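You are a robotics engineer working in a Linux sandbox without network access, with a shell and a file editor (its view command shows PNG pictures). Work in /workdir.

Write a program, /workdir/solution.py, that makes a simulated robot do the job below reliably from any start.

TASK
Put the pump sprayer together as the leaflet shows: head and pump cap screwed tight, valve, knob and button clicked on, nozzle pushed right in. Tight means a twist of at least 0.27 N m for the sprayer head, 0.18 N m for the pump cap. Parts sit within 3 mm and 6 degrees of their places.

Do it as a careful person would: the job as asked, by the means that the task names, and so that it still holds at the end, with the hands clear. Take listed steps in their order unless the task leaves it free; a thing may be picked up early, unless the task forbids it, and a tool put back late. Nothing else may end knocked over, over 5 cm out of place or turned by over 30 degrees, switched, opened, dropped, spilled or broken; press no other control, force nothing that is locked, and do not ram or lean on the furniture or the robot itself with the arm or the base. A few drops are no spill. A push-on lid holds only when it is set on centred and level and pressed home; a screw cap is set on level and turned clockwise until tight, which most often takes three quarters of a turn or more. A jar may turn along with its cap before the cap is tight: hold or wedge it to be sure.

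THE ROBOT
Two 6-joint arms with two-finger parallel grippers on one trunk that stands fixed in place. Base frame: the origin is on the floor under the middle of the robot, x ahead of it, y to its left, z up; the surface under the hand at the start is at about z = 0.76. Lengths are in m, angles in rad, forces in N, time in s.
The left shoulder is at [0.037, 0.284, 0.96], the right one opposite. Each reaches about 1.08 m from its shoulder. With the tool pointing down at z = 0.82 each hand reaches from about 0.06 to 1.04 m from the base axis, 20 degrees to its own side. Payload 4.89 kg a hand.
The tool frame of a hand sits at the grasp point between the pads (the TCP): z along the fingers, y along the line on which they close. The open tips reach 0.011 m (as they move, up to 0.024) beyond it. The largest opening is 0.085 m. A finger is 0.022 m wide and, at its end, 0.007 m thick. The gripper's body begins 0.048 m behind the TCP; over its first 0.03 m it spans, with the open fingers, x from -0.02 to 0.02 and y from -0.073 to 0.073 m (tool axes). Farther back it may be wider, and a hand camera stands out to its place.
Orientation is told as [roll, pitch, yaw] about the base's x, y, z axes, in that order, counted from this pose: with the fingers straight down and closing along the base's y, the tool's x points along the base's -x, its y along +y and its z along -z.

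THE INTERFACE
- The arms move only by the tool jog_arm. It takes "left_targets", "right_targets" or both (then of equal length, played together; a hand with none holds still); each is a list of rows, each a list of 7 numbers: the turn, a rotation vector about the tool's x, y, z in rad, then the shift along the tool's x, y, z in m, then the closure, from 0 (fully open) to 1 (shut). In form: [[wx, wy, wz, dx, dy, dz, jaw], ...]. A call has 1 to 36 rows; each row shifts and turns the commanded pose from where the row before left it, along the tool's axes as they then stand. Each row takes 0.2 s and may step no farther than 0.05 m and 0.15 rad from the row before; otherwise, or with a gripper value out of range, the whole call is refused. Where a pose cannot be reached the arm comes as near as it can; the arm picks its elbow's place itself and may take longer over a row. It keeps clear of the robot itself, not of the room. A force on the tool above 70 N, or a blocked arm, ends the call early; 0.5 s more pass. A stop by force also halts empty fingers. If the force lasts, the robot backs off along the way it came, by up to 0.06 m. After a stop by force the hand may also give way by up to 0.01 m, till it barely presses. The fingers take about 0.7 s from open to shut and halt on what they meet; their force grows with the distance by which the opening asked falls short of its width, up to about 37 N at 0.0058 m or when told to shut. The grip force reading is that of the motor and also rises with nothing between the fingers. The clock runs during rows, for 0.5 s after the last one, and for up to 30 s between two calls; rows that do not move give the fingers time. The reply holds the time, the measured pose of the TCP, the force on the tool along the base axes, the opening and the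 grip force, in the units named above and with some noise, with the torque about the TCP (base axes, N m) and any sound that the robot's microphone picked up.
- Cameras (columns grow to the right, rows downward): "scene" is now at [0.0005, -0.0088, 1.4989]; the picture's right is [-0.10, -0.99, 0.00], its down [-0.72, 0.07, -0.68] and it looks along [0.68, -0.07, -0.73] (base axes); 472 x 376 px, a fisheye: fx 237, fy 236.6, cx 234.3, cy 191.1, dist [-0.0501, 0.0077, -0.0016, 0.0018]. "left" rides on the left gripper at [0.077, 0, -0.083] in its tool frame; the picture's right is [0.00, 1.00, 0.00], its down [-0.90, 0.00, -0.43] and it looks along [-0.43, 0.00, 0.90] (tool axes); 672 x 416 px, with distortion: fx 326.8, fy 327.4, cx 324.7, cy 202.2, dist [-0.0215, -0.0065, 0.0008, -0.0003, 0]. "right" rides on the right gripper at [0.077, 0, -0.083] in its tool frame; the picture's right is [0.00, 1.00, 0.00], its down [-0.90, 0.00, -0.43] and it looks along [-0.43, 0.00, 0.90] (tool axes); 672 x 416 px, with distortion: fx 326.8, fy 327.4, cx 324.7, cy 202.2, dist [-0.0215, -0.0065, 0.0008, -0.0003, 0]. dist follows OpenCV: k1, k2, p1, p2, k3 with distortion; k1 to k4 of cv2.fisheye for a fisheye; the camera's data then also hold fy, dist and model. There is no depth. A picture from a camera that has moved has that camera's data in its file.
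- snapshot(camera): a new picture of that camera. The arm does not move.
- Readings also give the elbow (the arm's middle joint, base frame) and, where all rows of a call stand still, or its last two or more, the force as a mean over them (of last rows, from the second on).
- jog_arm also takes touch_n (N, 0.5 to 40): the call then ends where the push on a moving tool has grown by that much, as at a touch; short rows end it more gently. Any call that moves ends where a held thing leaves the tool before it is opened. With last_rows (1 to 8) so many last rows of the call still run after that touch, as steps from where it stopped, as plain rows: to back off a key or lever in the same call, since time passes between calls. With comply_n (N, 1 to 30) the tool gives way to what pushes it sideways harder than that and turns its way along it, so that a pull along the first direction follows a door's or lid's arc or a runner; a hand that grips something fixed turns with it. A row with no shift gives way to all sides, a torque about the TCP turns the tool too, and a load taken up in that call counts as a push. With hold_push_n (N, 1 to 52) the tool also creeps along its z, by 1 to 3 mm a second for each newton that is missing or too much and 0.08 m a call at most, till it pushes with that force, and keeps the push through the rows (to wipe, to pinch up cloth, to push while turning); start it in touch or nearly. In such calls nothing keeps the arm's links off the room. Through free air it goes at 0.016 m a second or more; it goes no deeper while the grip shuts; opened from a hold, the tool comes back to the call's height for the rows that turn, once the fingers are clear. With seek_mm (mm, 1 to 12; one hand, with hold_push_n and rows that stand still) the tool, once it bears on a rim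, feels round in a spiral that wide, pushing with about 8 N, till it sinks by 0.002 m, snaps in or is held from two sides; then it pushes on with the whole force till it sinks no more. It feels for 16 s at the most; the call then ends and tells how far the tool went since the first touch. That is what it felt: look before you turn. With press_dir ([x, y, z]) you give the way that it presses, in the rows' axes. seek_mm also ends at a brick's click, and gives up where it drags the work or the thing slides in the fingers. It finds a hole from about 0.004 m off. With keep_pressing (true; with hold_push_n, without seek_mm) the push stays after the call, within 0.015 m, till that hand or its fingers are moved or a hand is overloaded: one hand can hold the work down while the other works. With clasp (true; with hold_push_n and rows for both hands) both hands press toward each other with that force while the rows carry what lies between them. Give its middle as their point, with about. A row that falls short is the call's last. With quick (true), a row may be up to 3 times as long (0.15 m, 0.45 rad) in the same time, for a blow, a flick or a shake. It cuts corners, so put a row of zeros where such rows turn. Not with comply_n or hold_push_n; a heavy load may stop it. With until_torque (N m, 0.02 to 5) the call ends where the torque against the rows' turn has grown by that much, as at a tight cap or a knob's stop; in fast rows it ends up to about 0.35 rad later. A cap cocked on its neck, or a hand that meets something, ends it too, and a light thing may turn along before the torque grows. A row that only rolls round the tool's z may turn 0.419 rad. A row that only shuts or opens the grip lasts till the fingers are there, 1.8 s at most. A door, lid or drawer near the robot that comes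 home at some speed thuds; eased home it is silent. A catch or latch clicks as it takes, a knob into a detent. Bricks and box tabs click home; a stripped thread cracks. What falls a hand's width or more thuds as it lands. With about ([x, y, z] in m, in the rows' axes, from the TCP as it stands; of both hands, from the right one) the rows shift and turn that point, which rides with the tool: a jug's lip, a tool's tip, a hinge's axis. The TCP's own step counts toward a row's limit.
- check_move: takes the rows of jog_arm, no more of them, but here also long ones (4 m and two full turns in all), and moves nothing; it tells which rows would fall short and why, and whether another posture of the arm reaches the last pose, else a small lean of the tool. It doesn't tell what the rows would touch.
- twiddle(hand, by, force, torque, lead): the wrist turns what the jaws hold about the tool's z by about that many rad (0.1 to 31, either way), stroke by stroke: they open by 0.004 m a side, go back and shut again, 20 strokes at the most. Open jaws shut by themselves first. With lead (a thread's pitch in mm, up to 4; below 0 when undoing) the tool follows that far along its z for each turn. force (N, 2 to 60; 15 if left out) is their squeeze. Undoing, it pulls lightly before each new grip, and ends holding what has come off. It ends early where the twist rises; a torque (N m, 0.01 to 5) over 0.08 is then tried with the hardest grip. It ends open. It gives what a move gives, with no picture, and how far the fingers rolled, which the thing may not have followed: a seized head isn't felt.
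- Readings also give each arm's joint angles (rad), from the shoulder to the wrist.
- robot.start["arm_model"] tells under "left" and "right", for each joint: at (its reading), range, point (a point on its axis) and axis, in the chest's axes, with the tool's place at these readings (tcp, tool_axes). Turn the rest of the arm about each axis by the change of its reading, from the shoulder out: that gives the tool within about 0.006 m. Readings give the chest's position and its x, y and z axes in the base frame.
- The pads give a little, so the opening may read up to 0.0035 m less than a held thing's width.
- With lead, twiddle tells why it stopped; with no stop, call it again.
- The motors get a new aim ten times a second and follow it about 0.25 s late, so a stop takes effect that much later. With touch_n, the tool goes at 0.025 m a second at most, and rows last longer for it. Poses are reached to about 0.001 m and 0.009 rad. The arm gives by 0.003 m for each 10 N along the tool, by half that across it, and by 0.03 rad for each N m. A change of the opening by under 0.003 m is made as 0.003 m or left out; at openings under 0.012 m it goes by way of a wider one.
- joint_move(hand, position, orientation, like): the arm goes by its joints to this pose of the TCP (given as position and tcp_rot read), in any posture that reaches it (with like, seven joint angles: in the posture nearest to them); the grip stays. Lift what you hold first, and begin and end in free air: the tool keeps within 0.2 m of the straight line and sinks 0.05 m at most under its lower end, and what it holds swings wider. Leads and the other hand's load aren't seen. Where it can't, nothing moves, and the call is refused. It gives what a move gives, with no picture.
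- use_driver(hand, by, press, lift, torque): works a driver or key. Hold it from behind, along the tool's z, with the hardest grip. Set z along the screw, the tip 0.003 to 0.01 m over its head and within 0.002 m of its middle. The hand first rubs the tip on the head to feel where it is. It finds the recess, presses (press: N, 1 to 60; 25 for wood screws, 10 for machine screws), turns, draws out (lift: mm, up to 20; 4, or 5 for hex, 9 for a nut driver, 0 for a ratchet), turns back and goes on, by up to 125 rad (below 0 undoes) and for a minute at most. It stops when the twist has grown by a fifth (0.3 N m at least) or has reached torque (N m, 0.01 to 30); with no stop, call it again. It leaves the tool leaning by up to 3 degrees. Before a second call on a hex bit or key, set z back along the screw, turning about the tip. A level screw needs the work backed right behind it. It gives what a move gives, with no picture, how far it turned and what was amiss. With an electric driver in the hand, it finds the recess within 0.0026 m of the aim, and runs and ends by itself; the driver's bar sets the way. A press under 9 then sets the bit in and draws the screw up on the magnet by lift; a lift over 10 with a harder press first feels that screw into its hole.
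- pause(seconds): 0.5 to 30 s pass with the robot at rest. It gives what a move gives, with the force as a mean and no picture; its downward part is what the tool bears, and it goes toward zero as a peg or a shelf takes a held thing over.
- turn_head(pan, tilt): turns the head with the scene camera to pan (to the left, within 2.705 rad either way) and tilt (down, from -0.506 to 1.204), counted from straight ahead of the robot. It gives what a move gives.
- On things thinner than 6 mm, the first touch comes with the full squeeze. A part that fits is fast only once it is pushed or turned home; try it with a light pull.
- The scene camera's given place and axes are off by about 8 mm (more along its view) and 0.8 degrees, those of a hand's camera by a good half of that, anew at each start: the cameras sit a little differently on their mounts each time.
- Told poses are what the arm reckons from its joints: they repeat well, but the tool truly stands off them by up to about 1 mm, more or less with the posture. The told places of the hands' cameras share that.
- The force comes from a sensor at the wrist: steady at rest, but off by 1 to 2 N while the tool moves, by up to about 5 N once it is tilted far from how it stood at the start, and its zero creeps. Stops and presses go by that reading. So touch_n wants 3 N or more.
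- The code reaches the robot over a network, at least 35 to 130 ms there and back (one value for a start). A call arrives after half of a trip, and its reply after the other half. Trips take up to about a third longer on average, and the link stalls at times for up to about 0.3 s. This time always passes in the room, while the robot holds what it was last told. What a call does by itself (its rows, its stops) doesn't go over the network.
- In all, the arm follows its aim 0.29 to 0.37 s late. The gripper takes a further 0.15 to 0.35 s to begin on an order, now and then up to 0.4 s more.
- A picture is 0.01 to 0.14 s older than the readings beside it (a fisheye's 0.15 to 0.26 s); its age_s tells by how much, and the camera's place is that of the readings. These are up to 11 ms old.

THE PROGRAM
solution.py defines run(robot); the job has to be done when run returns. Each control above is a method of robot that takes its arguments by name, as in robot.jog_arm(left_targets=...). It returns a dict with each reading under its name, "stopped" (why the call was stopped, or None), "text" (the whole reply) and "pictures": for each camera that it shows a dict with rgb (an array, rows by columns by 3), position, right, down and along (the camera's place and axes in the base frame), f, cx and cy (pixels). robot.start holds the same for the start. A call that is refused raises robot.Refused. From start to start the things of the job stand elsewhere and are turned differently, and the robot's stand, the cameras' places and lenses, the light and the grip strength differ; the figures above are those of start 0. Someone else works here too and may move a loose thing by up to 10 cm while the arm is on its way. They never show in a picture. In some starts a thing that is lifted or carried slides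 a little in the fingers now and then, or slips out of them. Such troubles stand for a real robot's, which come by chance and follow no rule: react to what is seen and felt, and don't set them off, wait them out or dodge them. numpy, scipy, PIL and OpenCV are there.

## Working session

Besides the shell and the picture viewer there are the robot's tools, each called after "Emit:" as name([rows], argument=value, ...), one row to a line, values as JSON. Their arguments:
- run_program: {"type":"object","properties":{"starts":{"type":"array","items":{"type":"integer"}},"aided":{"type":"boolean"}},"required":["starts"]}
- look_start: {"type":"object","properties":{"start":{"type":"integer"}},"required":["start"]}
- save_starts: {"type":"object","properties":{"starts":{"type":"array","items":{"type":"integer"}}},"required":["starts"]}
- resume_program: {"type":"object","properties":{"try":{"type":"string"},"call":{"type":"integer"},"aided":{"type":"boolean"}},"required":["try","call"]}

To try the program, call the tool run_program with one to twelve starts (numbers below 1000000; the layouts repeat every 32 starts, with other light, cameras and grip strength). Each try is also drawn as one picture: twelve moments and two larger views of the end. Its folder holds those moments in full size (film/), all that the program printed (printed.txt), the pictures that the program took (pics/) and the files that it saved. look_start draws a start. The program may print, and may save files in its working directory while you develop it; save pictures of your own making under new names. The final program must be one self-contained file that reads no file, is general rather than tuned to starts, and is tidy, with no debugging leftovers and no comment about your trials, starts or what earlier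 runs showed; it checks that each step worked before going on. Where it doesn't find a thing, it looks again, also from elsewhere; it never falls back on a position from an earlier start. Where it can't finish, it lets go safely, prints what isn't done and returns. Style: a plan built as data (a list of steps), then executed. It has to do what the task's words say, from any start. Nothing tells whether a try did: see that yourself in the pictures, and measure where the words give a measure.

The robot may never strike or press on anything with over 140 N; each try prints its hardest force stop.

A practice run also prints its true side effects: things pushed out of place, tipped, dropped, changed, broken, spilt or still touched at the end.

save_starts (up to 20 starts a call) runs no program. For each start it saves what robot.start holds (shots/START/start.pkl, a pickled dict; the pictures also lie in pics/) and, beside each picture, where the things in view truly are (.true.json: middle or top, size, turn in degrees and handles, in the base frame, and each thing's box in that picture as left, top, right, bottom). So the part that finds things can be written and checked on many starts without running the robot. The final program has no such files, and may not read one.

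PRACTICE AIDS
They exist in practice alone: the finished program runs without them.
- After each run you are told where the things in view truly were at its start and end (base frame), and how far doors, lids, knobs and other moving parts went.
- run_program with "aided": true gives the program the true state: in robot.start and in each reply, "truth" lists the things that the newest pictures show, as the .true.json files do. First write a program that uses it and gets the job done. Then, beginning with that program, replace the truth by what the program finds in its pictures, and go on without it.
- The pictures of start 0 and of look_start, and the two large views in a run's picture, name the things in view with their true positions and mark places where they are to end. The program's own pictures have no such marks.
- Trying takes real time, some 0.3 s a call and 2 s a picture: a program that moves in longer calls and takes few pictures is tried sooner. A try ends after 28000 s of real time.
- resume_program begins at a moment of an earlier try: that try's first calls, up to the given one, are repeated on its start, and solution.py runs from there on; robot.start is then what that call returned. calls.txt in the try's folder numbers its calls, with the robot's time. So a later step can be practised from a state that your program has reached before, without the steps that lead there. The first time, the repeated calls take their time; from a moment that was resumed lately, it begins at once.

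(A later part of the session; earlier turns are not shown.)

```bash
cd /workdir; cat src/h_hand.py src/g_find.py
```

```text
from g_find import *


# ---------------------------------------------------------------- handling the parts

ALL_ROUND = spun(np.radians(np.arange(0, 360, 15)))
AWKWARD = 3.1  # the cost of a grasp above which the part is rather laid in a better place first
SHIFTS = 4     # how often parts may be laid elsewhere for one fetch


class Handler(Finder):
    """Picks the parts up, lays them down and sets them on the sprayer."""

    def __init__(self, robot):
        super().__init__(robot)
        self.whim = 0.0  # grows with each failure, so that another grasp is tried

    def seatings(self, part):
        """The goals that lead onto a part's seat, the best first."""
        seat = self.seat_of(part)
        turns = [ALL_ROUND] if part.start_yaw is None else [spun([part.start_yaw]), ALL_ROUND]
        return [Goal(seat @ some, seat[:3, 2], part.entry, part.shorts) for some in turns]

    def resting_places(self, part, onward=None, limit=AWKWARD + 0.9):
        """Goals on the free stretches of the board, one for each way in which the part can rest.

        With a goal `onward`, those are taken from which it is most easily brought to that, at a cost below the limit.
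        """
        board, here = self.bodies['board'].pose, self.pose_of(part.name)[:2, 3]
        upside_down = self.pose_of(part.name)[2, 2] < -0.7  # to turn it over, the fingers lean and reach below it
        things = Shape([s for body in self.known(part.name) if not body.hand for s in body.shape.at(body.pose)])
        spots = np.array(list(itertools.product(np.arange(-0.08, 0.09, 0.02), np.arange(-0.32, 0.33, 0.02), [0])))
        liking = (0.3 * things.distance(apply(board, spots + 0.1 * Z), 0.16) + 0.02 * self.whim * self.random.random(len(spots))
                  - 0.04 * np.linalg.norm(apply(board, spots)[:, :2] - here, axis=1))
        for rest in part.rests:
            places = []
            for turned in ALL_ROUND[::3] @ frame(turn(rest)):
                points = apply(turned, part.shape.hull)
                shift = -np.r_[apply(turned, part.shape.middle)[:2], points[:, 2].min()]
                points = spots[:, None] + scattered(points, 30) + shift
                free = things.distance(apply(board, points.reshape(-1, 3)), 0.06).reshape(len(spots), -1).min(1)
                inside = (np.array([0.125, 0.38]) - np.abs(points[..., :2])).min((1, 2))
                worth = np.minimum(free, 1.5 * inside) + liking
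                places += [(worth[k] + 0.01 * (rank == 0), board @ shifted(turned, spots[k] + shift))
                           for rank, k in enumerate(np.argsort(-worth)[:2]) if free[k] > 0.012]
            poses = [pose for _, pose in sorted(places, key=lambda entry: -entry[0])]
            if onward:
                grasps = ((Planner(self, part, pose).choose(onward, 0, limit), pose) for pose in poses[:12])
                handy = list(itertools.islice(((grasp.cost, pose) for grasp, pose in grasps if grasp), 7))
                poses = [pose for cost, pose in handy if cost < min(least for least, _ in handy) + 0.4]
            rolls = ALL_ROUND if part.start_yaw is None else ALL_ROUND[:1]
            if poses:
                yield Goal((np.array(poses)[:, None] @ rolls).reshape(-1, 4, 4), Z, 0.02, (MM, 4 * MM, 7 * MM)[:1 + 2 * upside_down])

    def plan_grasp(self, part, goals, ways=grips, limit=math.inf):
        """The best grasp for the first of the goals that has one, or None."""
        planner = Planner(self, part, self.bodies[part.name].pose, ways)
        grasp = next(filter(None, (planner.choose(goal, self.whim, limit) for goal in goals)), None)
        if grasp: note(' grasp', part.name, grasp.hand, 'w %.0f+%.0f slant %.0f lean %.0f cost %.2f short %.0f' % (grasp.width * 1e3, (grasp.opening - grasp.width) * 1e3, math.degrees(math.acos(np.clip(-grasp.tool[:3, 2] @ self.bodies[part.name].pose[:3, 2], -1, 1))), math.degrees(math.acos(np.clip(-grasp.tool[2, 2], -1, 1))), planner.cost, planner.short * 1e3), len(grasp.after))  #DEV
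        return grasp

    def plan_shift(self, part, places, limit=math.inf):
        """A grasp for laying a part at one of these places, or None."""
        places, again = itertools.tee(places)
        grasp = self.plan_grasp(part, places, grips, limit)
        if not grasp and part.shape.length < STUBBY:
            grasp = self.plan_grasp(part, again, scoops, limit)
        return grasp

    def plan_placing(self, part, goals):
        """Where a held part can best be put, allowing for some error in how it is seen to sit in the fingers."""
        body, planner, goals = self.bodies[part.name], Planner(self, part, self.pose_of(part.name)), list(goals)
        placings = (planner.placing(body.hand, inverse(body.pose), self.robot.gap(body.hand), goal, need * MM)
                    for need in (0.4, -1, -2.5) for goal in goals)
        return next(filter(None, placings), None)

    def fetch(self, part):
        """Get a part into a hand so that it can be put on, laying it or its neighbours elsewhere first if need be."""
        for shifts in range(SHIFTS + 1):
            views, goals = self.look_closely(part), self.seatings(part)
            grasp, shift = self.plan_grasp(part, goals[:1]), None
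            if not grasp and shifts < SHIFTS:
                places, again = itertools.tee(self.resting_places(part, goals[0]))
                shift = self.plan_shift(part, places) or self.plan_shift(part, self.resting_places(part, next(again, None)))
                if not shift and self.make_room(part):
                    continue
            elif grasp and grasp.cost > AWKWARD and not shifts:
                shift = self.plan_shift(part, self.resting_places(part, goals[0], grasp.cost - 0.8), grasp.cost - 0.3)
            if shift:
                self.pick(part, shift, views)
                self.lay_down(part, [shift.goal])
                continue
            grasp = grasp or self.plan_grasp(part, goals[1:])
            if not grasp:
                break
            self.pick(part, grasp, views)
            if not self.is_well_held(part):
                raise Trouble(f'the {part.name} has slipped in the fingers')
            return
        raise Trouble(f'the {part.name} cannot be gripped so that it could be put on')

    def make_room(self, part):
        """Lay a part elsewhere that is in the way of the fingers, and tell whether there was one."""
        points = self.visible_points(part.name)
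        gaps = {name: Shape(body.shape.at(body.pose)).distance(points, 0.06).min() for name, body in self.bodies.items()
                if name in PARTS and name not in self.mounted | {part.name} and PARTS[name].stand is None}
        for other in [PARTS[name] for name in sorted(gaps, key=gaps.get) if gaps[name] < 0.05]:
            views, shift = self.look_closely(other), self.plan_shift(other, self.resting_places(other))
            if shift:
                self.pick(other, shift, views)
                self.lay_down(other, [shift.goal])
                return True
        return False

    def pick(self, part, grasp, views):
        robot, body, hand = self.robot, self.bodies[part.name], grasp.hand
        planned = body.pose
        robot.order_gap(hand, grasp.opening)
        self.travel(hand, grasp.before)
        view = robot.picture(hand)
        match = self.refit([view], part.name, [(planned, doubt(0.02, 1.5 * MM), 0)], (6, 4, 2))
        if match.share < 0.4 and match.count > 15 or np.linalg.norm(body.pose[:3, 3] - planned[:3, 3]) > 4 * MM:
            raise Trouble(f'the {part.name} has moved')
        self.refit([*views, view], part.name, [(planned, doubt(0.01, MM), 0)], (4, 3, 2), slack=0.3 * MM)
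        shift = apply(body.pose @ inverse(planned), grasp.tool[:3, 3]) - grasp.tool[:3, 3]
        tool = shifted(grasp.tool, shift)
        stopped = self.move(hand, [shifted(tool, 0.4 * (grasp.before - grasp.tool)[:3, 3]), tool], touch_n=8)
        if stopped and np.linalg.norm(difference(robot.tool(hand), tool)[3:]) > 2 * MM:
            raise Trouble(f'the fingers met something on the way to the {part.name}')
        robot.open_to(hand, 0)
        note(' gripped', part.name, 'gap %.1f' % (robot.gap(hand) * 1e3), shift * 1e3, difference(robot.tool(hand), tool)[3:] * 1e3, robot.force(hand), stopped)  #DEV
        if not 0.5 * grasp.width < robot.gap(hand) < grasp.width + 3.5 * MM:
            robot.open_to(hand, grasp.opening)
            raise Trouble(f'the fingers did not close on the {part.name}')
        held = inverse(robot.tool(hand)) @ body.pose
        held[1, 3] = (inverse(grasp.tool) @ planned)[1, 3]  # the pads centre what they close on
        body.hand, body.pose, body.gripped = hand, held, held
        stopped = self.move(hand, [shifted(stop, shift) for stop in grasp.after], touch_n=15)
        if stopped or robot.gap(hand) < 3 * MM:
            raise Trouble(f'the {part.name} did not come up with the hand')

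    def is_well_held(self, part):
        gap = self.robot.gap(self.bodies[part.name].hand)
        return min(abs(gap - zone.width * MM) for zone in part.zones) < 3.5 * MM and self.see_in_hand(part.name)

    def release(self, part):
        """Open the fingers as far as there is room, and take the hand away."""
        robot, body = self.robot, self.bodies[part.name]
        hand, tool, gap = body.hand, robot.tool(body.hand), robot.gap(body.hand)
        things = Shape(self.obstacles())
        play = next((p for p in (0.018, 0.012) if finger_room(things, tool[None], gap + p)[0] > MM), LEAST_PLAY)
        body.hand, body.pose = None, tool @ body.pose
        robot.open_to(hand, gap + play)
        self.back_out(hand)

    def lay_down(self, part, goals=()):
        """Lay a held part down at one of the goals, or on any free stretch of the board, feeling for it."""
        body = self.bodies[part.name]
        choices = (goals, self.resting_places(part), self.any_rest(part))
        placing = next(filter(None, (self.plan_placing(part, some) for some in choices)), None)
        if placing is None:
            raise Trouble(f'there is no place to lay the {part.name} down')
        tool = placing[0] @ inverse(body.pose)
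        self.travel(body.hand, shifted(tool, 0.05 * Z))
        self.move(body.hand, [shifted(tool, -MM * Z)], touch_n=4)
        self.release(part)

    def any_rest(self, part):
        """Goals on the board for a held part, with the hand pointing straight down however that leaves the part."""
        held = DOWN @ self.bodies[part.name].pose[:3, :3]
        for goal in self.resting_places(replace(part, rests=(turn_of(held),))):
            yield replace(goal, shorts=(MM, 0.01, 0.02))

    def hover(self, part, seat, height):
        """The tool pose that holds the part so high above the seat."""
        return seat @ frame(origin=Z * height) @ inverse(self.bodies[part.name].pose)

    def measure(self, part, seat):
        """Look at the held part and its seat with both hands' cameras. Returns the seat as it is seen."""
        hand, own = self.bodies[part.name].hand, inverse(self.bodies[part.host].pose) @ seat
        hull = part.shape.hull
        end = scattered(hull[hull[:, 2] < hull[:, 2].min() + 0.015], 20)
        points = np.vstack([apply(self.pose_of(part.name), end), apply(seat @ frame(origin=Z * (part.entry + MM)), end)])
        views = self.look_at(OTHER[hand], points, part.name, SIDE_VIEWS, [self.robot.picture(hand)])
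        self.follow_board(views)
        before = self.bodies[part.name].pose, self.bodies[part.host].pose  #DEV
        match = self.refit(views, part.name, self.held_trials(part.name, (0, 7, 14, 22)), (8, 4, 3, 2, 2, 2),
                           list(filter(None, (part.host, part.over))), slack=0.4 * MM, focus=points.mean(0))
        note(' measure', part.name, difference(self.bodies[part.name].pose, before[0]) * 1e3, difference(self.bodies[part.host].pose, before[1]) * 1e3)  #DEV
        if match.share < FAIR:
            raise Trouble(f'the {part.name} has shifted in the fingers')
        return self.bodies[part.host].pose @ own

    def bring(self, part):
        """Carry a held part to just before its seat and line it up. Returns the seat, and how short of it to stop."""
        hand = self.bodies[part.name].hand
        placing = self.plan_placing(part, self.seatings(part))
        if placing is None:
            raise Trouble(f'the {part.name} cannot be put on as it is held')
        seat, short, _ = placing
        self.travel(hand, self.hover(part, seat, part.entry + 0.03))
        if not self.is_well_held(part):
            raise Trouble(f'the {part.name} has shifted in the fingers')
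        for _ in range(3):
            if self.move(hand, [self.hover(part, seat, part.entry + 0.01)], touch_n=5):
                raise Trouble(f'the {part.name} met something before its seat')
            seat = self.measure(part, seat)
            height, aside, tilt = self.offset_of(part, seat)
            if abs(height - part.entry - 0.01) < 4 * MM and aside < 4 * MM and tilt < 0.06:
                break
        return seat, short

    def set_on(self, part, seat, short):
        """Lower a part that has been lined up onto its seat, feeling for the way in if it meets a rim."""
        robot, hand, way = self.robot, self.bodies[part.name].hand, -seat[:3, 2]
        lean = np.zeros(3)
        if part.over:
            guide = self.bodies[part.over]
            lean = (apply(guide.pose, Z * guide.shape.hull[:, 2].max()) - seat[:3, 3]) * (1, 1, 0)
        goal = max(short, part.catch)
        lowest = goal - 3 * MM if short <= part.catch else short
        stops = [shifted(self.hover(part, seat, height), lean) for height in (part.entry + 3 * MM, (part.entry + goal) / 2)]
        self.move(hand, stops[:1], 0.03, touch_n=5)
        self.move(hand, stops[1:] * bool(part.over) + [self.hover(part, seat, lowest)], touch_n=5)
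        for tries in (2, 1, 0):
            height = self.offset_of(part, seat)[0]
            note(' set on', part.name, np.array(self.offset_of(part, seat)) * (1e3, 1e3, 57.3), 'goal %.1f' % (goal * 1e3), robot.force(hand), (robot.reading['stopped'] or '')[:60])  #DEV
            if robot.gap(hand) < 3 * MM:
                raise Trouble(f'the {part.name} has left the fingers')
            if height < goal + np.clip(0.5 * (part.entry - goal), 2 * MM, 4 * MM):
                return
            if tries:
                robot.push(hand, way, 8, seek_mm=3)
                note(' seek', robot.reading['text'][-300:].split('\n')[-1], robot.reading['stopped'])  #DEV
                rest = self.offset_of(part, seat)[0] - lowest
                self.move(hand, [shifted(robot.aims[hand], way * max(rest, 0))], touch_n=5)
        raise Trouble(f'the {part.name} does not go on')

    def draw_back(self, part):
        """Take a held part off its seat, or up from the bench."""
        hand, way, length = self.bodies[part.name].hand, Z, 0.0
        if part.host in self.bodies and part.host in self.mounted | {'tank'}:
            height, aside, _ = self.offset_of(part)
< truncated lines 244-255 >
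...s

# The share of its outline that must show for a part to be found, to be still there, and to be worth a closer look.
SURE, FAIR, FAINT = 0.55, 0.45, 0.3
TOP_VIEWS, SIDE_VIEWS = (0.25, 0.5, 0.75), (0.8, 1.05, 1.3)


class Finder(Bench):
    """Finds the parts: on the bench, in a hand and on the sprayer."""

    def __init__(self, robot):
        super().__init__(robot)
        self.mounted = set()

    def seat_of(self, part):
        return self.bodies[part.host].pose @ part.seat

    def offset_of(self, part, seat=None):
        """How a part stands to its seat: its height above it, how far it is off its axis, and its tilt."""
        pose = inverse(self.seat_of(part) if seat is None else seat) @ self.pose_of(part.name)
        return pose[2, 3], math.hypot(*pose[:2, 3]), math.acos(np.clip(pose[2, 2], -1, 1))

    def seated(self, part, height):
        """The pose of a part that stands so high on its seat, turned about that as it is now."""
        seat = self.seat_of(part)
        return seat @ frame(aligned(inverse(seat) @ self.pose_of(part.name), Z)[:3, :3], Z * height)

    def is_on(self, part):
        """Whether the part is on its seat, though perhaps not yet home."""
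        if part.name not in self.bodies or self.bodies[part.name].hand:
            return False
        height, aside, tilt = self.offset_of(part)
        return -5 * MM < height < max(part.catch, part.shorts[-1]) + 3 * MM and aside < 8 * MM and tilt < 0.15

    def visible_points(self, name):
        """Points on a part, without those that lie inside something else."""
        points = apply(self.pose_of(name), scattered(self.bodies[name].shape.hull, 60))
        outside = Shape(self.obstacles((name,))).distance(points) > -MM
        return points[outside] if outside.sum() > 3 else points

    def nearer_hand(self, name):
        """The hand on a part's side of the robot or, which counts for more, of the tank."""
        y = self.pose_of(name)[1, 3]
        return 'left' if y + 2 * (y - self.bodies['tank'].pose[1, 3]) > 0 else 'right'

    def look_at(self, hand, points, name, tilts, views=(), more=2):
        """These views and some more of the points, which belong to the named thing."""
        views, distances = list(views), np.array([0.16, 0.2, 0.25]) + 0.4 * np.ptp(points, axis=0).max()
        for _ in range(more):
            view = self.observe(hand, points, (name,), views, tilts, distances)
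            views += [view] if view else []
        return views

    def refit(self, views, name, trials, reaches=(8, 4, 3, 2, 2), hosts=(), merit=None, **options):
        """Fit a part, with the things it is to meet, from each (pose, doubt, bonus); keep the best and return its match.

        `merit` gives a further bonus for the fitted pose and its match.
        """
        bodies, results = [self.bodies[n] for n in (name, *hosts)], []
        starts = [aligned(host.pose, Z) for host in bodies[1:]]
        for pose, spread, bonus in trials:
            for body, start in zip(bodies, [pose] + starts):
                body.pose = start
            free = [(bodies[0], spread)] + [(host, doubt((0.004, 0.004, 0.02), MM)) for host in bodies[1:]]
            match = fit(views, free, self.known(name, *hosts), reaches, **options)[0]
            moved = difference(bodies[0].pose, pose)
            match.bonus = bonus - 0.01 * np.clip(moved @ np.linalg.solve(spread, moved) - 12, 0, 15)
            match.bonus += merit(bodies[0].pose, match) if merit else 0
            results.append((match, [body.pose for body in bodies]))
        note('  refit', name, len(views), ' '.join('%.2f%+.2f/%d' % (r[0].share, r[0].bonus, r[0].count) for r in results))  #DEV
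        match, poses = max(results, key=lambda result: result[0].score)
        for body, pose in zip(bodies, poses):
            body.pose = pose
        return match

    def follow_board(self, views):
        """If the pictures show that the board has been pushed along the table, move all that is on it likewise."""
        names, before = ('board', 'tank', *self.mounted), self.bodies['board'].pose
        whole = Body(Shape([solid for body in map(self.bodies.get, names)
                            for solid in body.shape.at(inverse(before) @ body.pose)]), before)
        still = fit(views, [(whole, doubt(0.002, 0.5 * MM))], self.known(*names), (3, 2), 0.4 * MM)[0]
        note('  refit board %.2f/%d' % (still.share, still.count))  #DEV
        if still.share < SURE and still.count > 100:
            sliding = doubt((0.001, 0.001, 0.03), (0.015, 0.015, 0.3 * MM))
            moved = fit(views, [(whole, sliding)], self.known(*names), (30, 20, 12, 6, 3, 2), 0.4 * MM)[0]
            note(' board %.2f %.2f' % (still.share, moved.share), difference(whole.pose, before) * 1e3)  #DEV
            if moved.share > max(SURE, still.share + 0.15):
                for name, body in self.bodies.items():
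                    if not body.hand and name not in ('room', 'leaflet'):
                        body.pose = whole.pose @ inverse(before) @ body.pose

    def loose_doubt(self, name):
        body = self.bodies[name]
        return doubt(0.3, 0.01, -body.pose[:3, :3] @ body.shape.middle)

    def settle(self, views, name):
        """Fit a loose part, taking a stubby one to rest flat on the board or the table if the pictures allow that."""
        body = self.bodies[name]
        match = self.refit(views, name, [(body.pose, self.loose_doubt(name), 0)])
        axis = body.pose[:3, 2]
        flat = max((Z, -Z, unit(axis * (1, 1, 0))), key=lambda direction: direction @ axis)
        pose = aligned(body.pose, flat, body.shape.middle)
        sink = self.level_under(apply(pose, body.shape.middle)) - apply(pose, body.shape.hull)[:, 2].min()
        if body.shape.length < STUBBY and flat @ axis > 0.96 and abs(sink) < 3 * MM:
            resting = doubt((0.004, 0.004, 0.3), (5 * MM, 5 * MM, 0.4 * MM))
            match = self.refit(views, name, [(shifted(pose, sink * Z), resting, 0.05), (body.pose, doubt(0.02, MM), 0)],
                               (4, 3, 2, 2))
        return match

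    def level_under(self, point):
        """The height of the board, the table or the tray below a point."""
        board = self.bodies['board'].pose
        return point[2] - min(Shape(GROUND.at(board) + ROOM.at(board)).cast(point, -Z[None])[0], 1)

    def take_stock(self, views):
        """Find all loose parts in these pictures of the bench or, if some are missing, with more from farther round."""
        self.follow_board(views)
        if not self.review(views, (0.24, 0.5), LEVELS[:2]):
            self.review(views + self.scan(WIDER_SURVEY), (0.4, 0.6), LEVELS)

    def review(self, views, reach, levels):
        """Check that the loose parts lie where they did, and search for the others. Tells whether all are found."""
        board = self.bodies['board'].pose
        loose = [part for part in PARTS.values() if part.name not in self.mounted]
        for part in loose:
            if part.name not in self.bodies and part.stand is not None:
                self.bodies[part.name] = Body(part.shape, board @ part.stand, part.colour)
                if self.refit(views, part.name, [(board @ part.stand, doubt(0.03, MM), 0)], (3, 2, 2)).share < FAIR:
                    del self.bodies[part.name]
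            elif part.name in self.bodies:
                trial = (self.bodies[part.name].pose, doubt(0.05, 2 * MM), 0)
                match = self.refit(views, part.name, [trial], (4, 3, 2))
                if match.share < FAIR and match.count > 30:
                    del self.bodies[part.name]
        for part in loose:
            if part.name not in self.bodies:
                self.search_for(part, views, board[:2, 3] - (0.2, reach[1]), board[:2, 3] + reach, board[2, 3] + levels)
        return all(part.name in self.bodies for part in loose)

    def search_for(self, part, views, low, high, rests, look_closer=True):
        """Search a box for the part; where the best guess is not sure, look closer at it and search there again."""
        name = part.name
        body, match = search(views, part.shape, part.colour, self.known(name), low, high, rests, self.random)
        note(' search', name, '%.2f/%d' % (match.share, match.count), body and body.pose[:3, 2:].T.ravel())  #DEV
        if match.share > SURE:
            self.bodies[name] = body
        elif match.share > FAINT and look_closer:
            self.bodies[name] = body
            points = self.visible_points(name)
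            views = self.look_at(self.nearer_hand(name), points, name, TOP_VIEWS, more=3)
            if self.refit(views, name, [(body.pose, self.loose_doubt(name), 0)]).share < SURE:
                del self.bodies[name]
                self.search_for(part, views, points.min(0)[:2] - 0.06, points.max(0)[:2] + 0.06, rests, False)

    def find(self, part):
        """Look for a part whose place is in doubt: on the sprayer if it was near that, then on and round the board."""
        tank = self.bodies['tank'].pose[:3, 3]
        if part.name in self.bodies:
            away = self.pose_of(part.name)[:3, 3] - tank
            if away[2] > 0.08 and math.hypot(*away[:2]) < 0.12 and self.find_on_sprayer(part):
                return
        self.bodies.pop(part.name, None)
        self.take_stock(self.scan(SURVEY))
        if part.name not in self.bodies:
            raise Trouble(f'the {part.name} is nowhere to be seen')

    def find_on_sprayer(self, part):
        """Look whether a part is on its seat or has come to lie near it."""
        self.bodies[part.name].pose = self.seated(part, part.catch)
        views = [view for hand in HANDS for view in self.look_at(hand, self.visible_points(part.name), part.name, SIDE_VIEWS)]
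        self.follow_board(views)
        heights = np.unique([0, part.catch, *part.shorts, min(part.entry, 0.05)])
        spread = doubt(0.1, (1.5 * MM, 1.5 * MM, 5 * MM), axes=self.seat_of(part)[:3, :3])
        match = self.refit(views, part.name, [(self.seated(part, h), spread, 0) for h in heights], slack=0.4 * MM)
        if match.share < SURE:
            del self.bodies[part.name]
            tank = self.bodies['tank'].pose[:3, 3]
            self.search_for(part, views, tank[:2] - 0.11, tank[:2] + 0.11, tank[2] + np.arange(0.1, 0.21, 0.01))
        return part.name in self.bodies

    def look_closely(self, part):
        """Measure where a loose part lies. Returns the pictures."""
        name, hand = part.name, self.nearer_hand(part.name)
        self.park(OTHER[hand])
        views, body = self.look_at(hand, self.visible_points(name), name, TOP_VIEWS), self.bodies[name]
        self.follow_board(views)
        if body.shape.length < STUBBY:
            self.refit(views, name, [(body.pose, self.loose_doubt(name), 0)])
            if UPRIGHT in part.rests and abs(body.pose[2, 2]) < 0.7:
                views += self.look_end_on(hand, body)
            self.tell_ends(views, part)
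        if self.settle(views, name).share < FAIR:
            raise Trouble(f'the {name} is not where it was')
        note(' lies', name, body.pose[:3, 3] * 1e3, 'tilt %.1f' % math.degrees(math.acos(min(1, body.pose[2, 2]))))  #DEV
        return views

    def tell_ends(self, views, part):
        """Choose among the ways in which a stubby part may lie: the one that explains most edges, and the hole."""
        body, others = self.bodies[part.name], self.known(part.name)

        def merit(pose, match):
            return 0.4 * math.log(match.count + 5) + (0.15 * hollowness(views, pose, part.rim, others) if part.rim else 0)

        trials = [(pose, doubt(0.3, 0.01), 0) for pose in variants(body.shape, body.pose)]
        self.refit(views, part.name, [(body.pose, doubt(0.3, 0.01), 0.02)] + trials, (8, 4, 3, 2), merit=merit)

    def look_end_on(self, hand, body):
        """A picture of one end of a part that lies on its side, if the hand can get there."""
        middle, along = apply(body.pose, body.shape.middle), math.atan2(body.pose[1, 2], body.pose[0, 2])
        view = self.look_from(hand, [viewpoint(middle, 0.2, tilt, along + end + off) for tilt in (0.85, 0.7)
                                     for off in (0, 0.35, -0.35, 0.6, -0.6) for end in (0, math.pi)])
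        return [view] if view else []

    def held_trials(self, name, slides=(0,), pitches=(0,)):
        """First poses for a held part: where it was last seen or gripped, or where it may have slid between the pads."""
        body, pads = self.bodies[name], 0.012 * Z
        down = -self.robot.tool(body.hand)[2, :3] * (1, 0, 1)
        slid = [shifted(frame(turn(Y * pitch), pads) @ shifted(body.gripped, -pads), down * slide * MM)
                for pitch in pitches for slide in slides]
        return ([(pose, doubt((0.015, 0.03, 0.015), (MM, 0.5 * MM, MM), pose[:3, 3] - pads), 0.04)
                 for pose in (body.pose, body.gripped)]
                + [(pose, doubt((0.03, 0.3, 0.03), (6 * MM, 0.6 * MM, 6 * MM), pose[:3, 3] - pads), 0) for pose in slid])

    def see_in_hand(self, name):
        """Look at a held part with that hand's camera, ever more widely, and tell whether it is there."""
        body, results = self.bodies[name], []
        views = [self.robot.picture(body.hand)]
        for trials, reaches, bonus in (([(body.pose, doubt(0.01, 0.4 * MM), 0)], (3, 2, 2), 0.15),
                                       (self.held_trials(name), (8, 4, 3, 2, 2), 0.07),
                                       (self.held_trials(name, (0, 5, 10, 16), (0, -0.3, 0.3))[2:], (14, 8, 4, 3, 2), 0)):
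            match = self.refit(views, name, trials, reaches)
            results.append((match.score + bonus, match, body.pose))
            if match.share > SURE + 0.15:
                break
        _, match, body.pose = max(results, key=lambda result: result[0])
        note(' in hand', name, difference(body.pose, body.gripped) * 1e3, '%.2f' % match.share)  #DEV
        return match.share > FAINT or match.count < 15

    def inspect(self, part):
        """Look at a part that has been put on the sprayer. Returns how high above its seat it stands."""
        hand, points = self.nearer_hand(part.name), self.visible_points(part.name)
        views = self.look_at(hand, points, part.name, SIDE_VIEWS)
        views = self.look_at(OTHER[hand], points, part.name, SIDE_VIEWS, views, 2 - len(views))
        self.follow_board(views)
        spread = doubt((0.03, 0.03, 0.1), (MM, MM, 4 * MM), axes=self.seat_of(part)[:3, :3])
        trials = [(self.seated(part, height), spread, 0) for height in {0, part.catch}]
        match = self.refit(views, part.name, trials, hosts=(part.host,), slack=0.3 * MM, focus=points.mean(0))
        note(' inspect', part.name, np.array(self.offset_of(part)) * (1e3, 1e3, 57.3))  #DEV
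        if match.share < FAIR or not self.is_on(part):
            raise Trouble(f'the {part.name} is not on its seat')
        return self.offset_of(part)[0]
```

```bash
cd /workdir; cat src/e_bench.py src/f_grasp.py
```

```text
from d_arm import *


# ---------------------------------------------------------------- the bench

SIDE = {'left': 1, 'right': -1}
OTHER = {'left': 'right', 'right': 'left'}

# Survey pictures of each hand: (x, y) looked at on its half of the board, distance, tilt of the view, its bearing.
SURVEY = (((0, 0.22), 0.36, 0.0, 0.0), ((0.02, 0.14), 0.33, 0.75, 0.0), ((0, 0.16), 0.33, 0.45, -1.5),
          ((0.03, 0.2), 0.36, 0.2, 2.6), ((0, 0.2), 0.34, 0.2, 1.3))
WIDER_SURVEY = (((0, 0.42), 0.38, 0.1, 0.0), ((0, 0.4), 0.36, 0.6, 0.8), ((0.2, 0.3), 0.42, 0.4, 0.0),
                ((0.18, 0.08), 0.4, 0.35, -1.0), ((-0.06, 0.05), 0.33, 0.5, -0.6), ((0.1, 0.04), 0.36, 0.5, -2.0))


def viewpoint(target, distance, tilt, bearing):
    """The tool pose whose camera sees the target clear of the fingers, `tilt` off the vertical, toward `bearing`."""
    axes = level(bearing, 0.3 - tilt)
    way = turn(Z * bearing) @ (X * math.sin(tilt) - Z * math.cos(tilt))
    return frame(axes, target - distance * way - axes @ CAMERA[:3, 3])


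def find_board(views):
    """The board's pose, roughly: where a rectangle of its size is most surely greener than what is round it."""
    cell, half = 4 * MM, np.array([0.125, 0.38])
    grid = np.stack(np.meshgrid(np.arange(0.25, 1.15, cell), np.arange(-0.8, 0.8, cell), [BOARD_HEIGHT],
                                indexing='ij'), -1)[:, :, 0]
    found = []
    for yaw in np.radians(np.arange(-12, 13, 2)):
        points, steps = (grid - grid.mean((0, 1))) @ turn(Z * yaw).T + grid.mean((0, 1)), 0
        for view in views:
            pixels = view.project(points)
            red = np.where(view.covers(pixels), sample(view.tint(), pixels)[..., 0], np.nan)
            steps = steps + np.nan_to_num(np.clip([np.roll(red, -2, k) - np.roll(red, 2, k) for k in (0, 1)], -0.2, 0.2))
        n = np.round(half / cell).astype(int)
        long, short = cv2.blur(steps[0], (2 * n[1], 1)), cv2.blur(steps[1], (1, 2 * n[0]))
        score = (np.roll(long, -n[0], 0) - np.roll(long, n[0], 0) + np.roll(short, -n[1], 1) - np.roll(short, n[1], 1))
        found.append((score.max(), frame(turn(Z * yaw), points[np.unravel_index(score.argmax(), score.shape)])))
    return max(found, key=lambda pair: pair[0])[1]


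class Bench:
    """What is known of the bench and the things on it, and the moves that keep clear of them."""

    def __init__(self, robot):
        self.robot, self.bodies, self.random = robot, {}, np.random.default_rng(0)
        self.steadying = None  # the hand that holds the sprayer still
        self.pace = 0.2        # the speed through free air in m/s; it falls once the arm has met something there

    def known(self, *without):
        return [body for name, body in self.bodies.items() if name not in without]

    def pose_of(self, name):
        body = self.bodies[name]
        return self.robot.tool(body.hand) @ body.pose if body.hand else body.pose

    def obstacles(self, without=()):
        """The solids of all that is not in a hand."""
        if 'board' not in self.bodies:
            return box((300, 1500), (-900, 900), (700, 940)) + box((850, 1500), (-900, 900), (940, 1040))
        board = self.bodies['board'].pose
        solids = GROUND.at(board)
        for name, body in self.bodies.items():
            if name not in without and not body.hand:
                solids += (EASEL if name == 'leaflet' else body.shape).at(body.pose)
        return solids

    def space(self, hand, gap=None, without=(), load=None, alone=False):
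        """The free space of an arm; `alone` takes the other arm to be parked."""
        robot, other = self.robot, OTHER[hand]
        held = [body for body in self.bodies.values() if body.hand == hand]
        if load is None:
            load = np.vstack([apply(body.pose, body.shape.hull[::2]) for body in held] + [np.zeros((0, 3))])
        other_solids = robot.arms[other].solids(self.parking(other), FULL_GAP) if alone else robot.solids(other)
        other_solids += [solid for body in self.bodies.values() if body.hand == other and not alone
                         for solid in body.shape.at(robot.tool(other) @ body.pose)]
        if gap is None:
            gap = max(robot.gap(hand), (1 - robot.closures[hand]) * FULL_GAP)
        return Space(robot.arms[hand], self.obstacles(without), other_solids, gap, load)

    @staticmethod
    def parking(hand):
        return frame(level(), (0.38, 0.42 * SIDE[hand], 1.12))

    def is_free(self, hand):
        """Whether the hand holds nothing, so that it may be sent away."""
        return hand != self.steadying and all(body.hand != hand for body in self.bodies.values())

    def park(self, hand):
        if np.linalg.norm(difference(self.robot.tool(hand), self.parking(hand))) > 0.02:
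            self.travel(hand, self.parking(hand), make_way=False)

    def make_way(self, hand, tools, clearance):
        """Park the other arm, if it is free to go and would leave less than that clearance to these tool poses."""
        robot, other = self.robot, OTHER[hand]
        if self.is_free(other) and Space(robot.arms[hand], [], robot.solids(other), FULL_GAP).room(tools).min() < clearance:
            self.park(other)

    def travel(self, hand, goal, make_way=True):
        """Go to a pose through free air, parking the other arm if it is in the way."""
        stops = None
        if make_way and self.is_free(OTHER[hand]):
            self.make_way(hand, goal[None], 0.012)
            space = self.space(hand)
            stops = space.room(goal[None])[0] > -2 * MM and space.detour(self.robot.aims[hand], goal, 0.015)
            if not stops:
                self.park(OTHER[hand])
        stops = stops or self.space(hand).route(self.robot.aims[hand], goal, self.random)
        if stops is None and self.wriggle_out(hand):
            stops = self.space(hand).route(self.robot.aims[hand], goal, self.random)
        if stops is None:
            raise Trouble(f'no free way for the {hand} arm')
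        stopped = self.robot.glide(hand, stops, self.pace)
        if not stopped and 3 * MM < np.linalg.norm(difference(self.robot.tool(hand), goal)[3:]) < 0.02:
            stopped = self.robot.glide(hand, [goal], self.pace / 2)
        if stopped and 'force' in stopped:
            self.pace = 0.04
        if stopped or np.linalg.norm(difference(self.robot.tool(hand), goal)[3:]) > 5 * MM:
            raise Trouble(f'the {hand} arm did not arrive: {stopped}')

    def move(self, hand, stops, speed=0.08, **options):
        """Go straight through way points that are known to be free of things. Tells why it was stopped, if it was."""
        arm, start = self.robot.arms[hand], self.robot.aims[hand]
        self.make_way(hand, np.vstack([arm.between(a, b) for a, b in zip([start] + stops, stops)]), -0.005)
        return self.robot.glide(hand, stops, speed, **options)

    def back_out(self, hand):
        """Take an empty hand out from among the things, by the straight way that has most room."""
        space, tool = self.space(hand), self.robot.aims[hand]
        if space.room(tool[None])[0] < 0.015:
            ends = [shifted(tool, length * way) for length in (0.055, 0.03)
                    for way in (-tool[:3, 2], unit(Z - tool[:3, 2]), Z)]
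            rooms = [space.room(space.arm.between(tool, end, 0.006)[1:]) for end in ends]
            scores = [min(room.min(), 2 * MM) + 0.05 * room[-1] - 0.1 * MM * k for k, room in enumerate(rooms)]
            self.move(hand, [ends[int(np.argmax(scores))]])
            if space.room(self.robot.aims[hand][None])[0] < 8 * MM:
                self.wriggle_out(hand)

    def wriggle_out(self, hand):
        """Feel the way to where the hand has more room, and tell whether there was such a way."""
        stops = self.space(hand).wriggle(self.robot.aims[hand], self.random)
        if stops:
            self.robot.follow(hand, stops, touch_n=8)
        return bool(stops)

    def look_from(self, hand, goals):
        """A picture from the first of these poses that is free, or None."""
        goals = np.array(goals)
        self.robot.order_gap(hand, FULL_GAP)
        for goal in goals[self.space(hand, alone=True).room(goals) > 0.012]:
            self.travel(hand, goal)
            return self.robot.picture(hand)
        return None

    def observe(self, hand, points, subjects, views, tilts, distances=(0.17, 0.21, 0.26)):
        """One more picture of the points, from where it adds most to these views; None if there is no such place.

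        The bodies named in `subjects` are not counted as standing in the way.
        """
        robot, target, other = self.robot, points.mean(0), OTHER[hand]
        alone, now = self.is_free(other), {h: robot.tool(h) for h in HANDS}
        robot.order_gap(hand, FULL_GAP)
        goals = np.array([viewpoint(target, *where) for where in
                          itertools.product(distances, tilts, np.radians(np.arange(-180, 180, 15)))])
        for view in views:
            goals = goals[unit(goals[:, :3] @ CAMERA[:, 3] - target) @ unit(view.pose[:3, 3] - target) < 0.94]
        angles, spare, _ = robot.arms[hand].posture(goals)
        here = robot.arms[hand].posture(now[hand][None])[0][0]
        hiders = Shape([solid for body in self.known(*subjects) for solid in
                        body.shape.at(now[body.hand] @ body.pose if body.hand else body.pose)]
                       + ([] if alone else robot.solids(other)))

        def telling(eye):
            way, distance = unit(target - eye), np.linalg.norm(target - eye)
            free = np.mean(hiders.cast(eye, unit(points - eye)) > np.linalg.norm(points - eye, axis=1) - MM)
            return (np.eye(3) - np.outer(way, way)) * (free * 0.2 / distance) ** 2

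        known = 0.08 * np.eye(3) + sum(telling(view.pose[:3, 3]) for view in views)
        gains = [np.linalg.slogdet(known + telling(apply(goal, CAMERA[:3, 3])))[1] - 0.12 * np.abs(angle - here).sum()
                 - 0.15 * angle[2] ** 2 if left > 0.12 else -math.inf for goal, angle, left in zip(goals, angles, spare)]
        space, tries = self.space(hand, alone=alone), 6
        for k in np.argsort(gains)[::-1]:
            if gains[k] == -math.inf or not tries:
                break
            if space.room(goals[k:k + 1])[0] > 0.01:
                tries -= 1
                if space.detour(robot.aims[hand], goals[k], 0.015 if tries > 2 else 0.006):
                    self.travel(hand, goals[k])
                    return robot.picture(hand)
        return None

    def survey(self):
        """Find the board, the tank and the leaflet, and learn how the cameras sit. Returns the pictures."""
        views = [self.look_from(hand, [frame(level(), (0.56, 0.24 * SIDE[hand], 1.17))]) for hand in HANDS]
        pose = find_board(views)
        board, tank = Body(BOARD, pose), Body(TANK, pose @ TANK_PLACE)
        self.bodies.update(board=board, tank=tank, room=Body(ROOM, pose), leaflet=Body(LEAFLET, pose @ place(125, -360, -8)))
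        views += self.scan(SURVEY)
        self.calibrate(views)
        return views

    def scan(self, places):
        """Pictures of the bench, each hand taking those of its own half."""
        views, board = [], self.bodies['board'].pose
        for hand in HANDS:
            self.park(OTHER[hand])
            for (x, y), distance, tilt, bearing in places:
                target = apply(board, (x, y * SIDE[hand], 0))
                views.append(self.look_from(hand, [
                    viewpoint(target, distance + more, tilt * less, bearing * SIDE[hand] * less)
                    for less in (1, 0.8, 0.6, 0.4) for more in (0, 0.03, 0.06)]))
        return [view for view in views if view]

    def calibrate(self, views):
        board, tank = self.bodies['board'], self.bodies['tank']
        flat = doubt((0.002, 0.002, 0.03), (0.01, 0.01, 0.5 * MM))
        fit(views, [(board, flat)], [tank], (20, 14, 10), slack=3 * MM)
        tank.pose = board.pose @ TANK_PLACE
        matches = fit(views, [(board, flat), (tank, doubt((0.001, 0.001, 0.02), (3 * MM, 3 * MM, 0.5 * MM)))], [],
                      (12, 8, 5, 3, 2, 2), slack=0.3 * MM, calibrate=True)
        if min(match.share for match in matches) < 0.55:
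            raise Trouble('the board and the tank do not look as expected')
        self.bodies['room'].pose = board.pose
        spots = apply(board.pose, self.random.uniform((-0.12, -0.37, MM), (0.12, 0.37, MM), (600, 3)))
        for hand, camera in self.robot.cameras.items():
            camera.board_tint = np.median(np.vstack([
                sample(view.tint(), view.project(spots))[view.sees(spots, view.hiders([board, tank]))]
                for view in views if view.hand == hand]), axis=0)
        leaflets = [Body(LEAFLET, board.pose @ place(x, -360, -8)) for x in range(135, 216, 16)]
        shares = [fit(views, [(leaflet, doubt((0.003, 0.003, 0.1), (0.02, 0.02, MM)))], self.known('leaflet'),
                      (14, 10, 6, 4, 2), 0.01 * MM)[0].share for leaflet in leaflets]
        if max(shares) > 0.5:
            self.bodies['leaflet'] = leaflets[int(np.argmax(shares))]
from e_bench import *


# ---------------------------------------------------------------- choosing how to hold a part

UPRIGHT, ON_SIDE = (0, 0, 0), (0, QUARTER, 0)
LEAST_PLAY = 6 * MM  # by which the fingers must open to let go


@dataclass(frozen=True)
class Zone:
    """A stretch along a part's z that the pads may close on, in mm. A flat one is gripped across one way only."""
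    low: float
    high: float
    width: float
    y: float = 0
    across: float = None
    cost: float = 0


@dataclass(frozen=True, eq=False)
class Part:
    """A part of the sprayer. Heights are in m and count from its seat, along the seat's z."""
    name: str
    shape: Shape
    colour: str
    zones: tuple
    host: str                   # the thing that takes it
    seat: np.ndarray            # its place in the host's frame
    entry: float                # the height at which it first meets the sprayer
    catch: float = 0            # the height at which it stays when it is only set on
    shorts: tuple = (0,)        # heights at which it may be let go of, the best first
    rests: tuple = (ON_SIDE,)   # the turns with which it can be laid on the board
    stand: np.ndarray = None    # the holder on the board in which it comes
    over: str = None            # a thing that it is threaded over
    rim: float = None           # the radius of the face round the hole in its underside, by which its ends are told apart
    start_yaw: float = None     # for a part that is not round: how it is best turned when it is set on


@dataclass
class Goal:
    """The poses to which a part may be brought: it comes from `way`, for `entry` at least, and stops `shorts` before."""
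    poses: np.ndarray
    way: np.ndarray
    entry: float
    shorts: tuple


@dataclass
class Grasp:
    """A way to pick a part up: the tool's pose on it, the openings, the way points in and out, and what for."""
    hand: str
    tool: np.ndarray
    width: float
    opening: float
    before: np.ndarray
    after: list
    goal: Goal
    cost: float


@functools.cache
def pad_points(gap_mm):
    """Points on the edges of the fingers' last joints."""
    fingers = gripper(gap_mm)[0]
    return fingers.surface(*fingers.creases(6 * MM)[:2])


def finger_room(shape, tools, gap, most=6 * MM):
    points = pad_points(round(gap / MM))
    return np.concatenate([shape.distance((points @ some[:, :3, :3].transpose(0, 2, 1) + some[:, None, :3, 3]).reshape(-1, 3),
                                          most).reshape(len(some), -1).min(1)
                           for some in np.array_split(tools, 1 + len(tools) // 200)]) if len(tools) else np.zeros(0)


@functools.cache
def holds(zone):
    """Tool poses on a zone, closing along the part's y, and how poor the pads' purchase is in each."""
    poses, costs = [], []
    line = np.linspace(-0.5, 0.5, 40) * (zone.high - zone.low)
    for slant, side, depth in itertools.product(np.radians(np.arange(0, 136, 15)), (-9, -6, -3, 0, 3, 6, 9),
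                                                (0, 2, 4, 6, 8.5, 11, 15, 20)):
        aside, deep = side + line * math.sin(slant), depth + line * math.cos(slant)
        covered = np.mean(np.clip(np.minimum(11 - np.abs(aside), deep) / 2.5, 0, 1)) * (zone.high - zone.low)
        if covered > min(7, 0.45 * (zone.high - zone.low)) and (slant or not side):
            axes = turn(Y * slant) @ DOWN
            spot = np.array([side * MM, 0, tip_of(zone.width * MM) - depth * MM])
            poses.append(frame(axes, Z * (zone.low + zone.high) / 2 * MM - axes @ spot))
            costs.append(zone.cost + 8 / min(covered, 16) + 0.02 * abs(side) + 0.002 * (depth - 10) ** 2)
    return np.array(poses), np.array(costs)


def grips(part, pose):
    """The ways to hold the part as it lies, zone by zone: (tool poses in the part's frame, their costs, width)."""
    flat = math.atan2(pose[2, 1], pose[2, 0])
    for zone in part.zones:
        poses, costs = holds(zone)
        angles = flat + np.radians(np.arange(0, 360, 15)) if zone.across is None else zone.across + np.array([0, math.pi])
        own = (place(y=zone.y) @ spun(angles)[:, None] @ poses).reshape(-1, 4, 4)
        tools = pose @ own
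        slant, lean = np.arccos(-own[:, 2, 2]), np.arccos(np.clip(-tools[:, 2, 2], -1, 1))
        costs = np.tile(costs, len(angles)) + 0.25 * slant ** 2 + 0.8 * lean ** 2 + 4 * tools[:, 2, 1] ** 2
        keep = (lean < 1.25) & (np.abs(tools[:, 2, 1]) < 0.55)
        yield own[keep], costs[keep], zone.width * MM


def scoops(part, pose):
    """As grips(), but closing on a small part from any side: good enough to lay it elsewhere."""
    points, middle = apply(pose, part.shape.hull), apply(pose, part.shape.middle)
    for yaw, roll in itertools.product(np.radians(np.arange(0, 180, 15)), (0, -0.25, 0.25)):
        axes = turn(Z * yaw) @ turn(X * roll)
        across = (points - middle) @ axes[:, 1]
        width, choices = round(np.ptp(across), 3), list(itertools.product(np.arange(-0.9, 1, 0.3), (-5, 0, 5), (3, 5, 8)))
        tools = [frame(axes @ turn(Y * lean) @ DOWN, middle) @ place(side, (across.min() + across.max()) / 2 / MM, depth)
                 for lean, side, depth in choices]
        costs = [lean ** 2 + 4 * roll ** 2 + 0.03 * abs(side) + 1 / depth + 60 * width for lean, side, depth in choices]
        yield inverse(pose) @ np.array(tools) @ frame(origin=-Z * tip_of(width)), np.array(costs), width


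class Planner:
    """Finds grasps that are free where the part lies and where it is to go."""

    def __init__(self, bench, part, pose, ways=grips):
        self.bench, self.part, self.pose, self.ways = bench, part, pose, ways
        self.things = Shape(bench.obstacles((part.name,)))
        self.spaces = functools.cache(lambda hand, gap: bench.space(hand, gap, (part.name,), np.zeros((0, 3)), True))

    def room(self, hand, gap, tools):
        return self.spaces(hand, round(gap, 4)).room(np.array(tools))

    def candidates(self):
        """(cost, tool pose in the part's frame, width, opening) of the grips with room for the fingers."""
        pose, found = self.pose, []
        for own, costs, width in self.ways(self.part, pose):
            room = finger_room(self.things, pose @ own, width)
            keep = room > 0.8 * MM
            keep[keep] = finger_room(self.part.shape, own[keep], width + 2 * MM) > 0.2 * MM
            own, costs, room = own[keep], costs[keep], room[keep]
            for play, price in ((0.018, 0), (0.012, 0.15), (0.007, 0.6)):
                left = np.minimum(room, finger_room(self.things, pose @ own, width + play))
                found += [(cost + price + 0.9 * MM / free, grip, width, width + play)
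                          for cost, grip, free in zip(costs, own, left) if free > 0.8 * MM]
        return sorted(found, key=lambda entry: entry[0])

    def placing(self, hand, held, width, goal, need=0.4 * MM):
        """The best of the goal's poses for a part so held, how short of it the hand must stop, the cost; or None."""
        arm, tools = self.bench.robot.arms[hand], goal.poses @ held
        angles, spare, _ = arm.posture(tools)
        usable = (spare > 0.15) & (tools[:, 2, 2] < 0.3) & (arm.posture(tools @ place(z=-55))[1] > 0.1)
        poses, angles = goal.poses[usable], angles[usable]
        strain = 0.6 * angles[:, 2] ** 2 + 0.1 * angles[:, 3] ** 2 + 0.3 * angles[:, 1] + 0.2 / spare[usable]
        for short in goal.shorts:
            tools = frame(origin=goal.way * short) @ poses @ held
            room = np.minimum(*(finger_room(self.things, tools, width + play) for play in (0, LEAST_PLAY)))
            costs = strain + 2 * MM / np.maximum(room - need + 0.4 * MM, 1e-6)
            best = [i for i in np.argsort(costs) if room[i] > need][:24]
            for i in itertools.islice((i for i in best if self.room(hand, width + LEAST_PLAY, [tools[i]])[0] > need), 6):
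                above = [shifted(tools[i], goal.way * (goal.entry - short + 0.03) * k) for k in (0.15, 0.5, 1)]
                if self.room(hand, width + LEAST_PLAY, [tools[i] @ place(z=-30)] + above).min() > need:
                    return poses[i], short, 0.4 * max(costs[i], 0) + 20 * (short - goal.shorts[0])
        return None

    def way_in(self, hand, tool, opening):
        """A pose from which the open fingers come straight onto the part, or None."""
        arm, body = self.bench.robot.arms[hand], Shape(self.part.shape.at(self.pose))
        for way in (-tool[:3, 2], Z, unit(Z - tool[:3, 2])):
            tools = arm.between(tool, shifted(tool, 0.05 * way), 0.006)
            if self.room(hand, opening, tools).min() > 0.8 * MM and finger_room(body, tools, opening).min() > 1.5 * MM:
                return tools[-1]
        return None

    def way_out(self, hand, tool, width):
        """Way points that take the part clear of all round it, or None."""
        arm, pose = self.bench.robot.arms[hand], self.pose
        load = apply(inverse(tool) @ pose, self.part.shape.skin(6 * MM))
        first, raised = (self.things.distance(apply(tool, load) + Z * up, 0.01) for up in (0, 2 * MM))
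        outside = np.minimum(first, raised) > -0.5 * MM
        load, need = load[outside], np.minimum(first[outside], 1.5 * MM) - 0.7 * MM
        along = unit(pose[:3, 2] * (1, 1, 0) + 1e-6 * X)
        draws = [turn(Z * k * QUARTER) @ along * length for length in (0.03, 0.06, 0.09, 0.12, 0.16) for k in range(4)]
        for shifts in [[0.045 * Z]] + [[0.005 * Z, draw + 0.005 * Z, draw + 0.045 * Z] for draw in draws]:
            stops = [shifted(tool, shift) for shift in shifts]
            tools = np.vstack([arm.between(a, b, 0.005) for a, b in zip([tool] + stops, stops)])
            high = np.array([shifted(stops[-1], Z * height) for height in np.arange(0, 0.1, 0.008)])
            if (all(np.all(self.things.distance(apply(t, load), 0.003) > need) for t in (*high, *tools))
                    and self.room(hand, width, tools[::2]).min() > 0.5 * MM):
                return stops
        return None

    def options(self, whim):
        """(cost, hand, tool pose in the part's frame, width, opening) of the grips that an arm can reach."""
        pose = self.pose
        candidates = [(cost, grip @ flip, *gaps) for cost, grip, *gaps in self.candidates() for flip in spun((0, math.pi))]
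        for hand in HANDS if candidates else ():
            angles, spare, _ = self.bench.robot.arms[hand].posture(pose @ np.array([c[1] for c in candidates]))
            bias = -0.6 * SIDE[hand] * pose[1, 3] + whim * self.bench.random.random()
            liked = unit(self.bench.random.normal(size=3))
            for (cost, grip, *gaps), angle, left in zip(candidates, angles, spare):
                if left > 0.12:
                    yield cost + bias + 0.03 * angle[3] ** 2 + 0.05 / left + whim * liked @ grip[:3, 2], hand, grip, *gaps

    def choose(self, goal, whim=0.0, limit=math.inf):
        """The cheapest grasp with which the part can be brought to the goal, or None; a whim varies the choice."""
        pose, placings = self.pose, {}
        queue = sorted((cost, k, False, rest) for k, (cost, *rest) in enumerate(self.options(whim)))[:4000]
        while queue and queue[0][0] < limit:
            cost, k, priced, (hand, grip, width, opening) = heapq.heappop(queue)
            tool, telling = pose @ grip, grip[2] if self.part.start_yaw is None else grip[:3].ravel()
            key = (hand, width, *np.round([*telling, math.hypot(*grip[:2, 3])], 4))
            if (priced or key not in placings) and any(self.room(hand, gap, [tool])[0] < 0.8 * MM for gap in (opening, width)):
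                continue
            if key not in placings:
                placings[key] = self.placing(hand, grip, width, goal)
            if priced:
                before = self.way_in(hand, tool, opening)
                after = self.way_out(hand, tool, width) if before is not None else None
                if after:
                    self.cost, self.short = cost, placings[key][1]  #DEV
                    return Grasp(hand, tool, width, opening, before, after, goal, cost)
            elif placings[key]:
                heapq.heappush(queue, (cost + placings[key][2], k, True, (hand, grip, width, opening)))
        return None


PARTS = {part.name: part for part in (
    Part('head', HEAD, 'blue', (Zone(16, 39, 53.6), Zone(0, 15.8, 58.6, cost=0.1), Zone(-20, 10, 18.4, -71.1, 0, 0.5),
                                Zone(20.5, 36.6, 20.6, -48, QUARTER, 0.8)),
         'tank', place(z=129.6), 15.8 * MM, 7.5 * MM, (7.5 * MM,), ((-0.43, 0, 0), ON_SIDE, (0, -QUARTER, 0)),
         start_yaw=math.radians(-8)),
    Part('nozzle', NOZZLE, 'yellow', (Zone(0, 29.7, 16), Zone(8, 22, 16), Zone(17, 29.7, 16)),
         'head', SPOUT @ place(z=55.7), 26 * MM, 0, (0, 10 * MM), stand=NOZZLE_PLACE),
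    Part('knob', KNOB, 'red', (Zone(15, 25, 42),), 'rod', place(z=124), 11 * MM, 1.5 * MM,
         rests=(UPRIGHT, ON_SIDE), rim=6.5 * MM),
    Part('button', BUTTON, 'yellow', (Zone(0, 12.6, 19),),
         'head', PIN @ place(z=38), 7 * MM, 3.3 * MM, (0, 3 * MM), (UPRIGHT, ON_SIDE), rim=6.5 * MM),
    Part('valve', VALVE, 'red', (Zone(0, 11, 15.8),), 'tank', BOSS @ place(z=118.2), 7.6 * MM, 5.6 * MM, (0, 3 * MM, 5 * MM)),
    Part('cap', CAP, 'black', (Zone(0, 23.8, 42.6),),
         'head', place(z=43.2), 57 * MM, 6.2 * MM, (6.2 * MM,), (UPRIGHT, ON_SIDE), over='rod'),
    Part('barrel', BARREL, 'grey', (Zone(-9.5, 0, 32), Zone(-34, -11, 24.2), Zone(-55, -33, 24.2, cost=0.4)),
         'head', place(z=61), 168 * MM, 0, tuple(np.array([0, 6, 12, 20, 28, 38, 48]) * MM)),
    Part('rod', ROD, None, (Zone(112, 135, 7.8),), 'barrel', place(z=-96), 96 * MM, stand=ROD_PLACE))}
```

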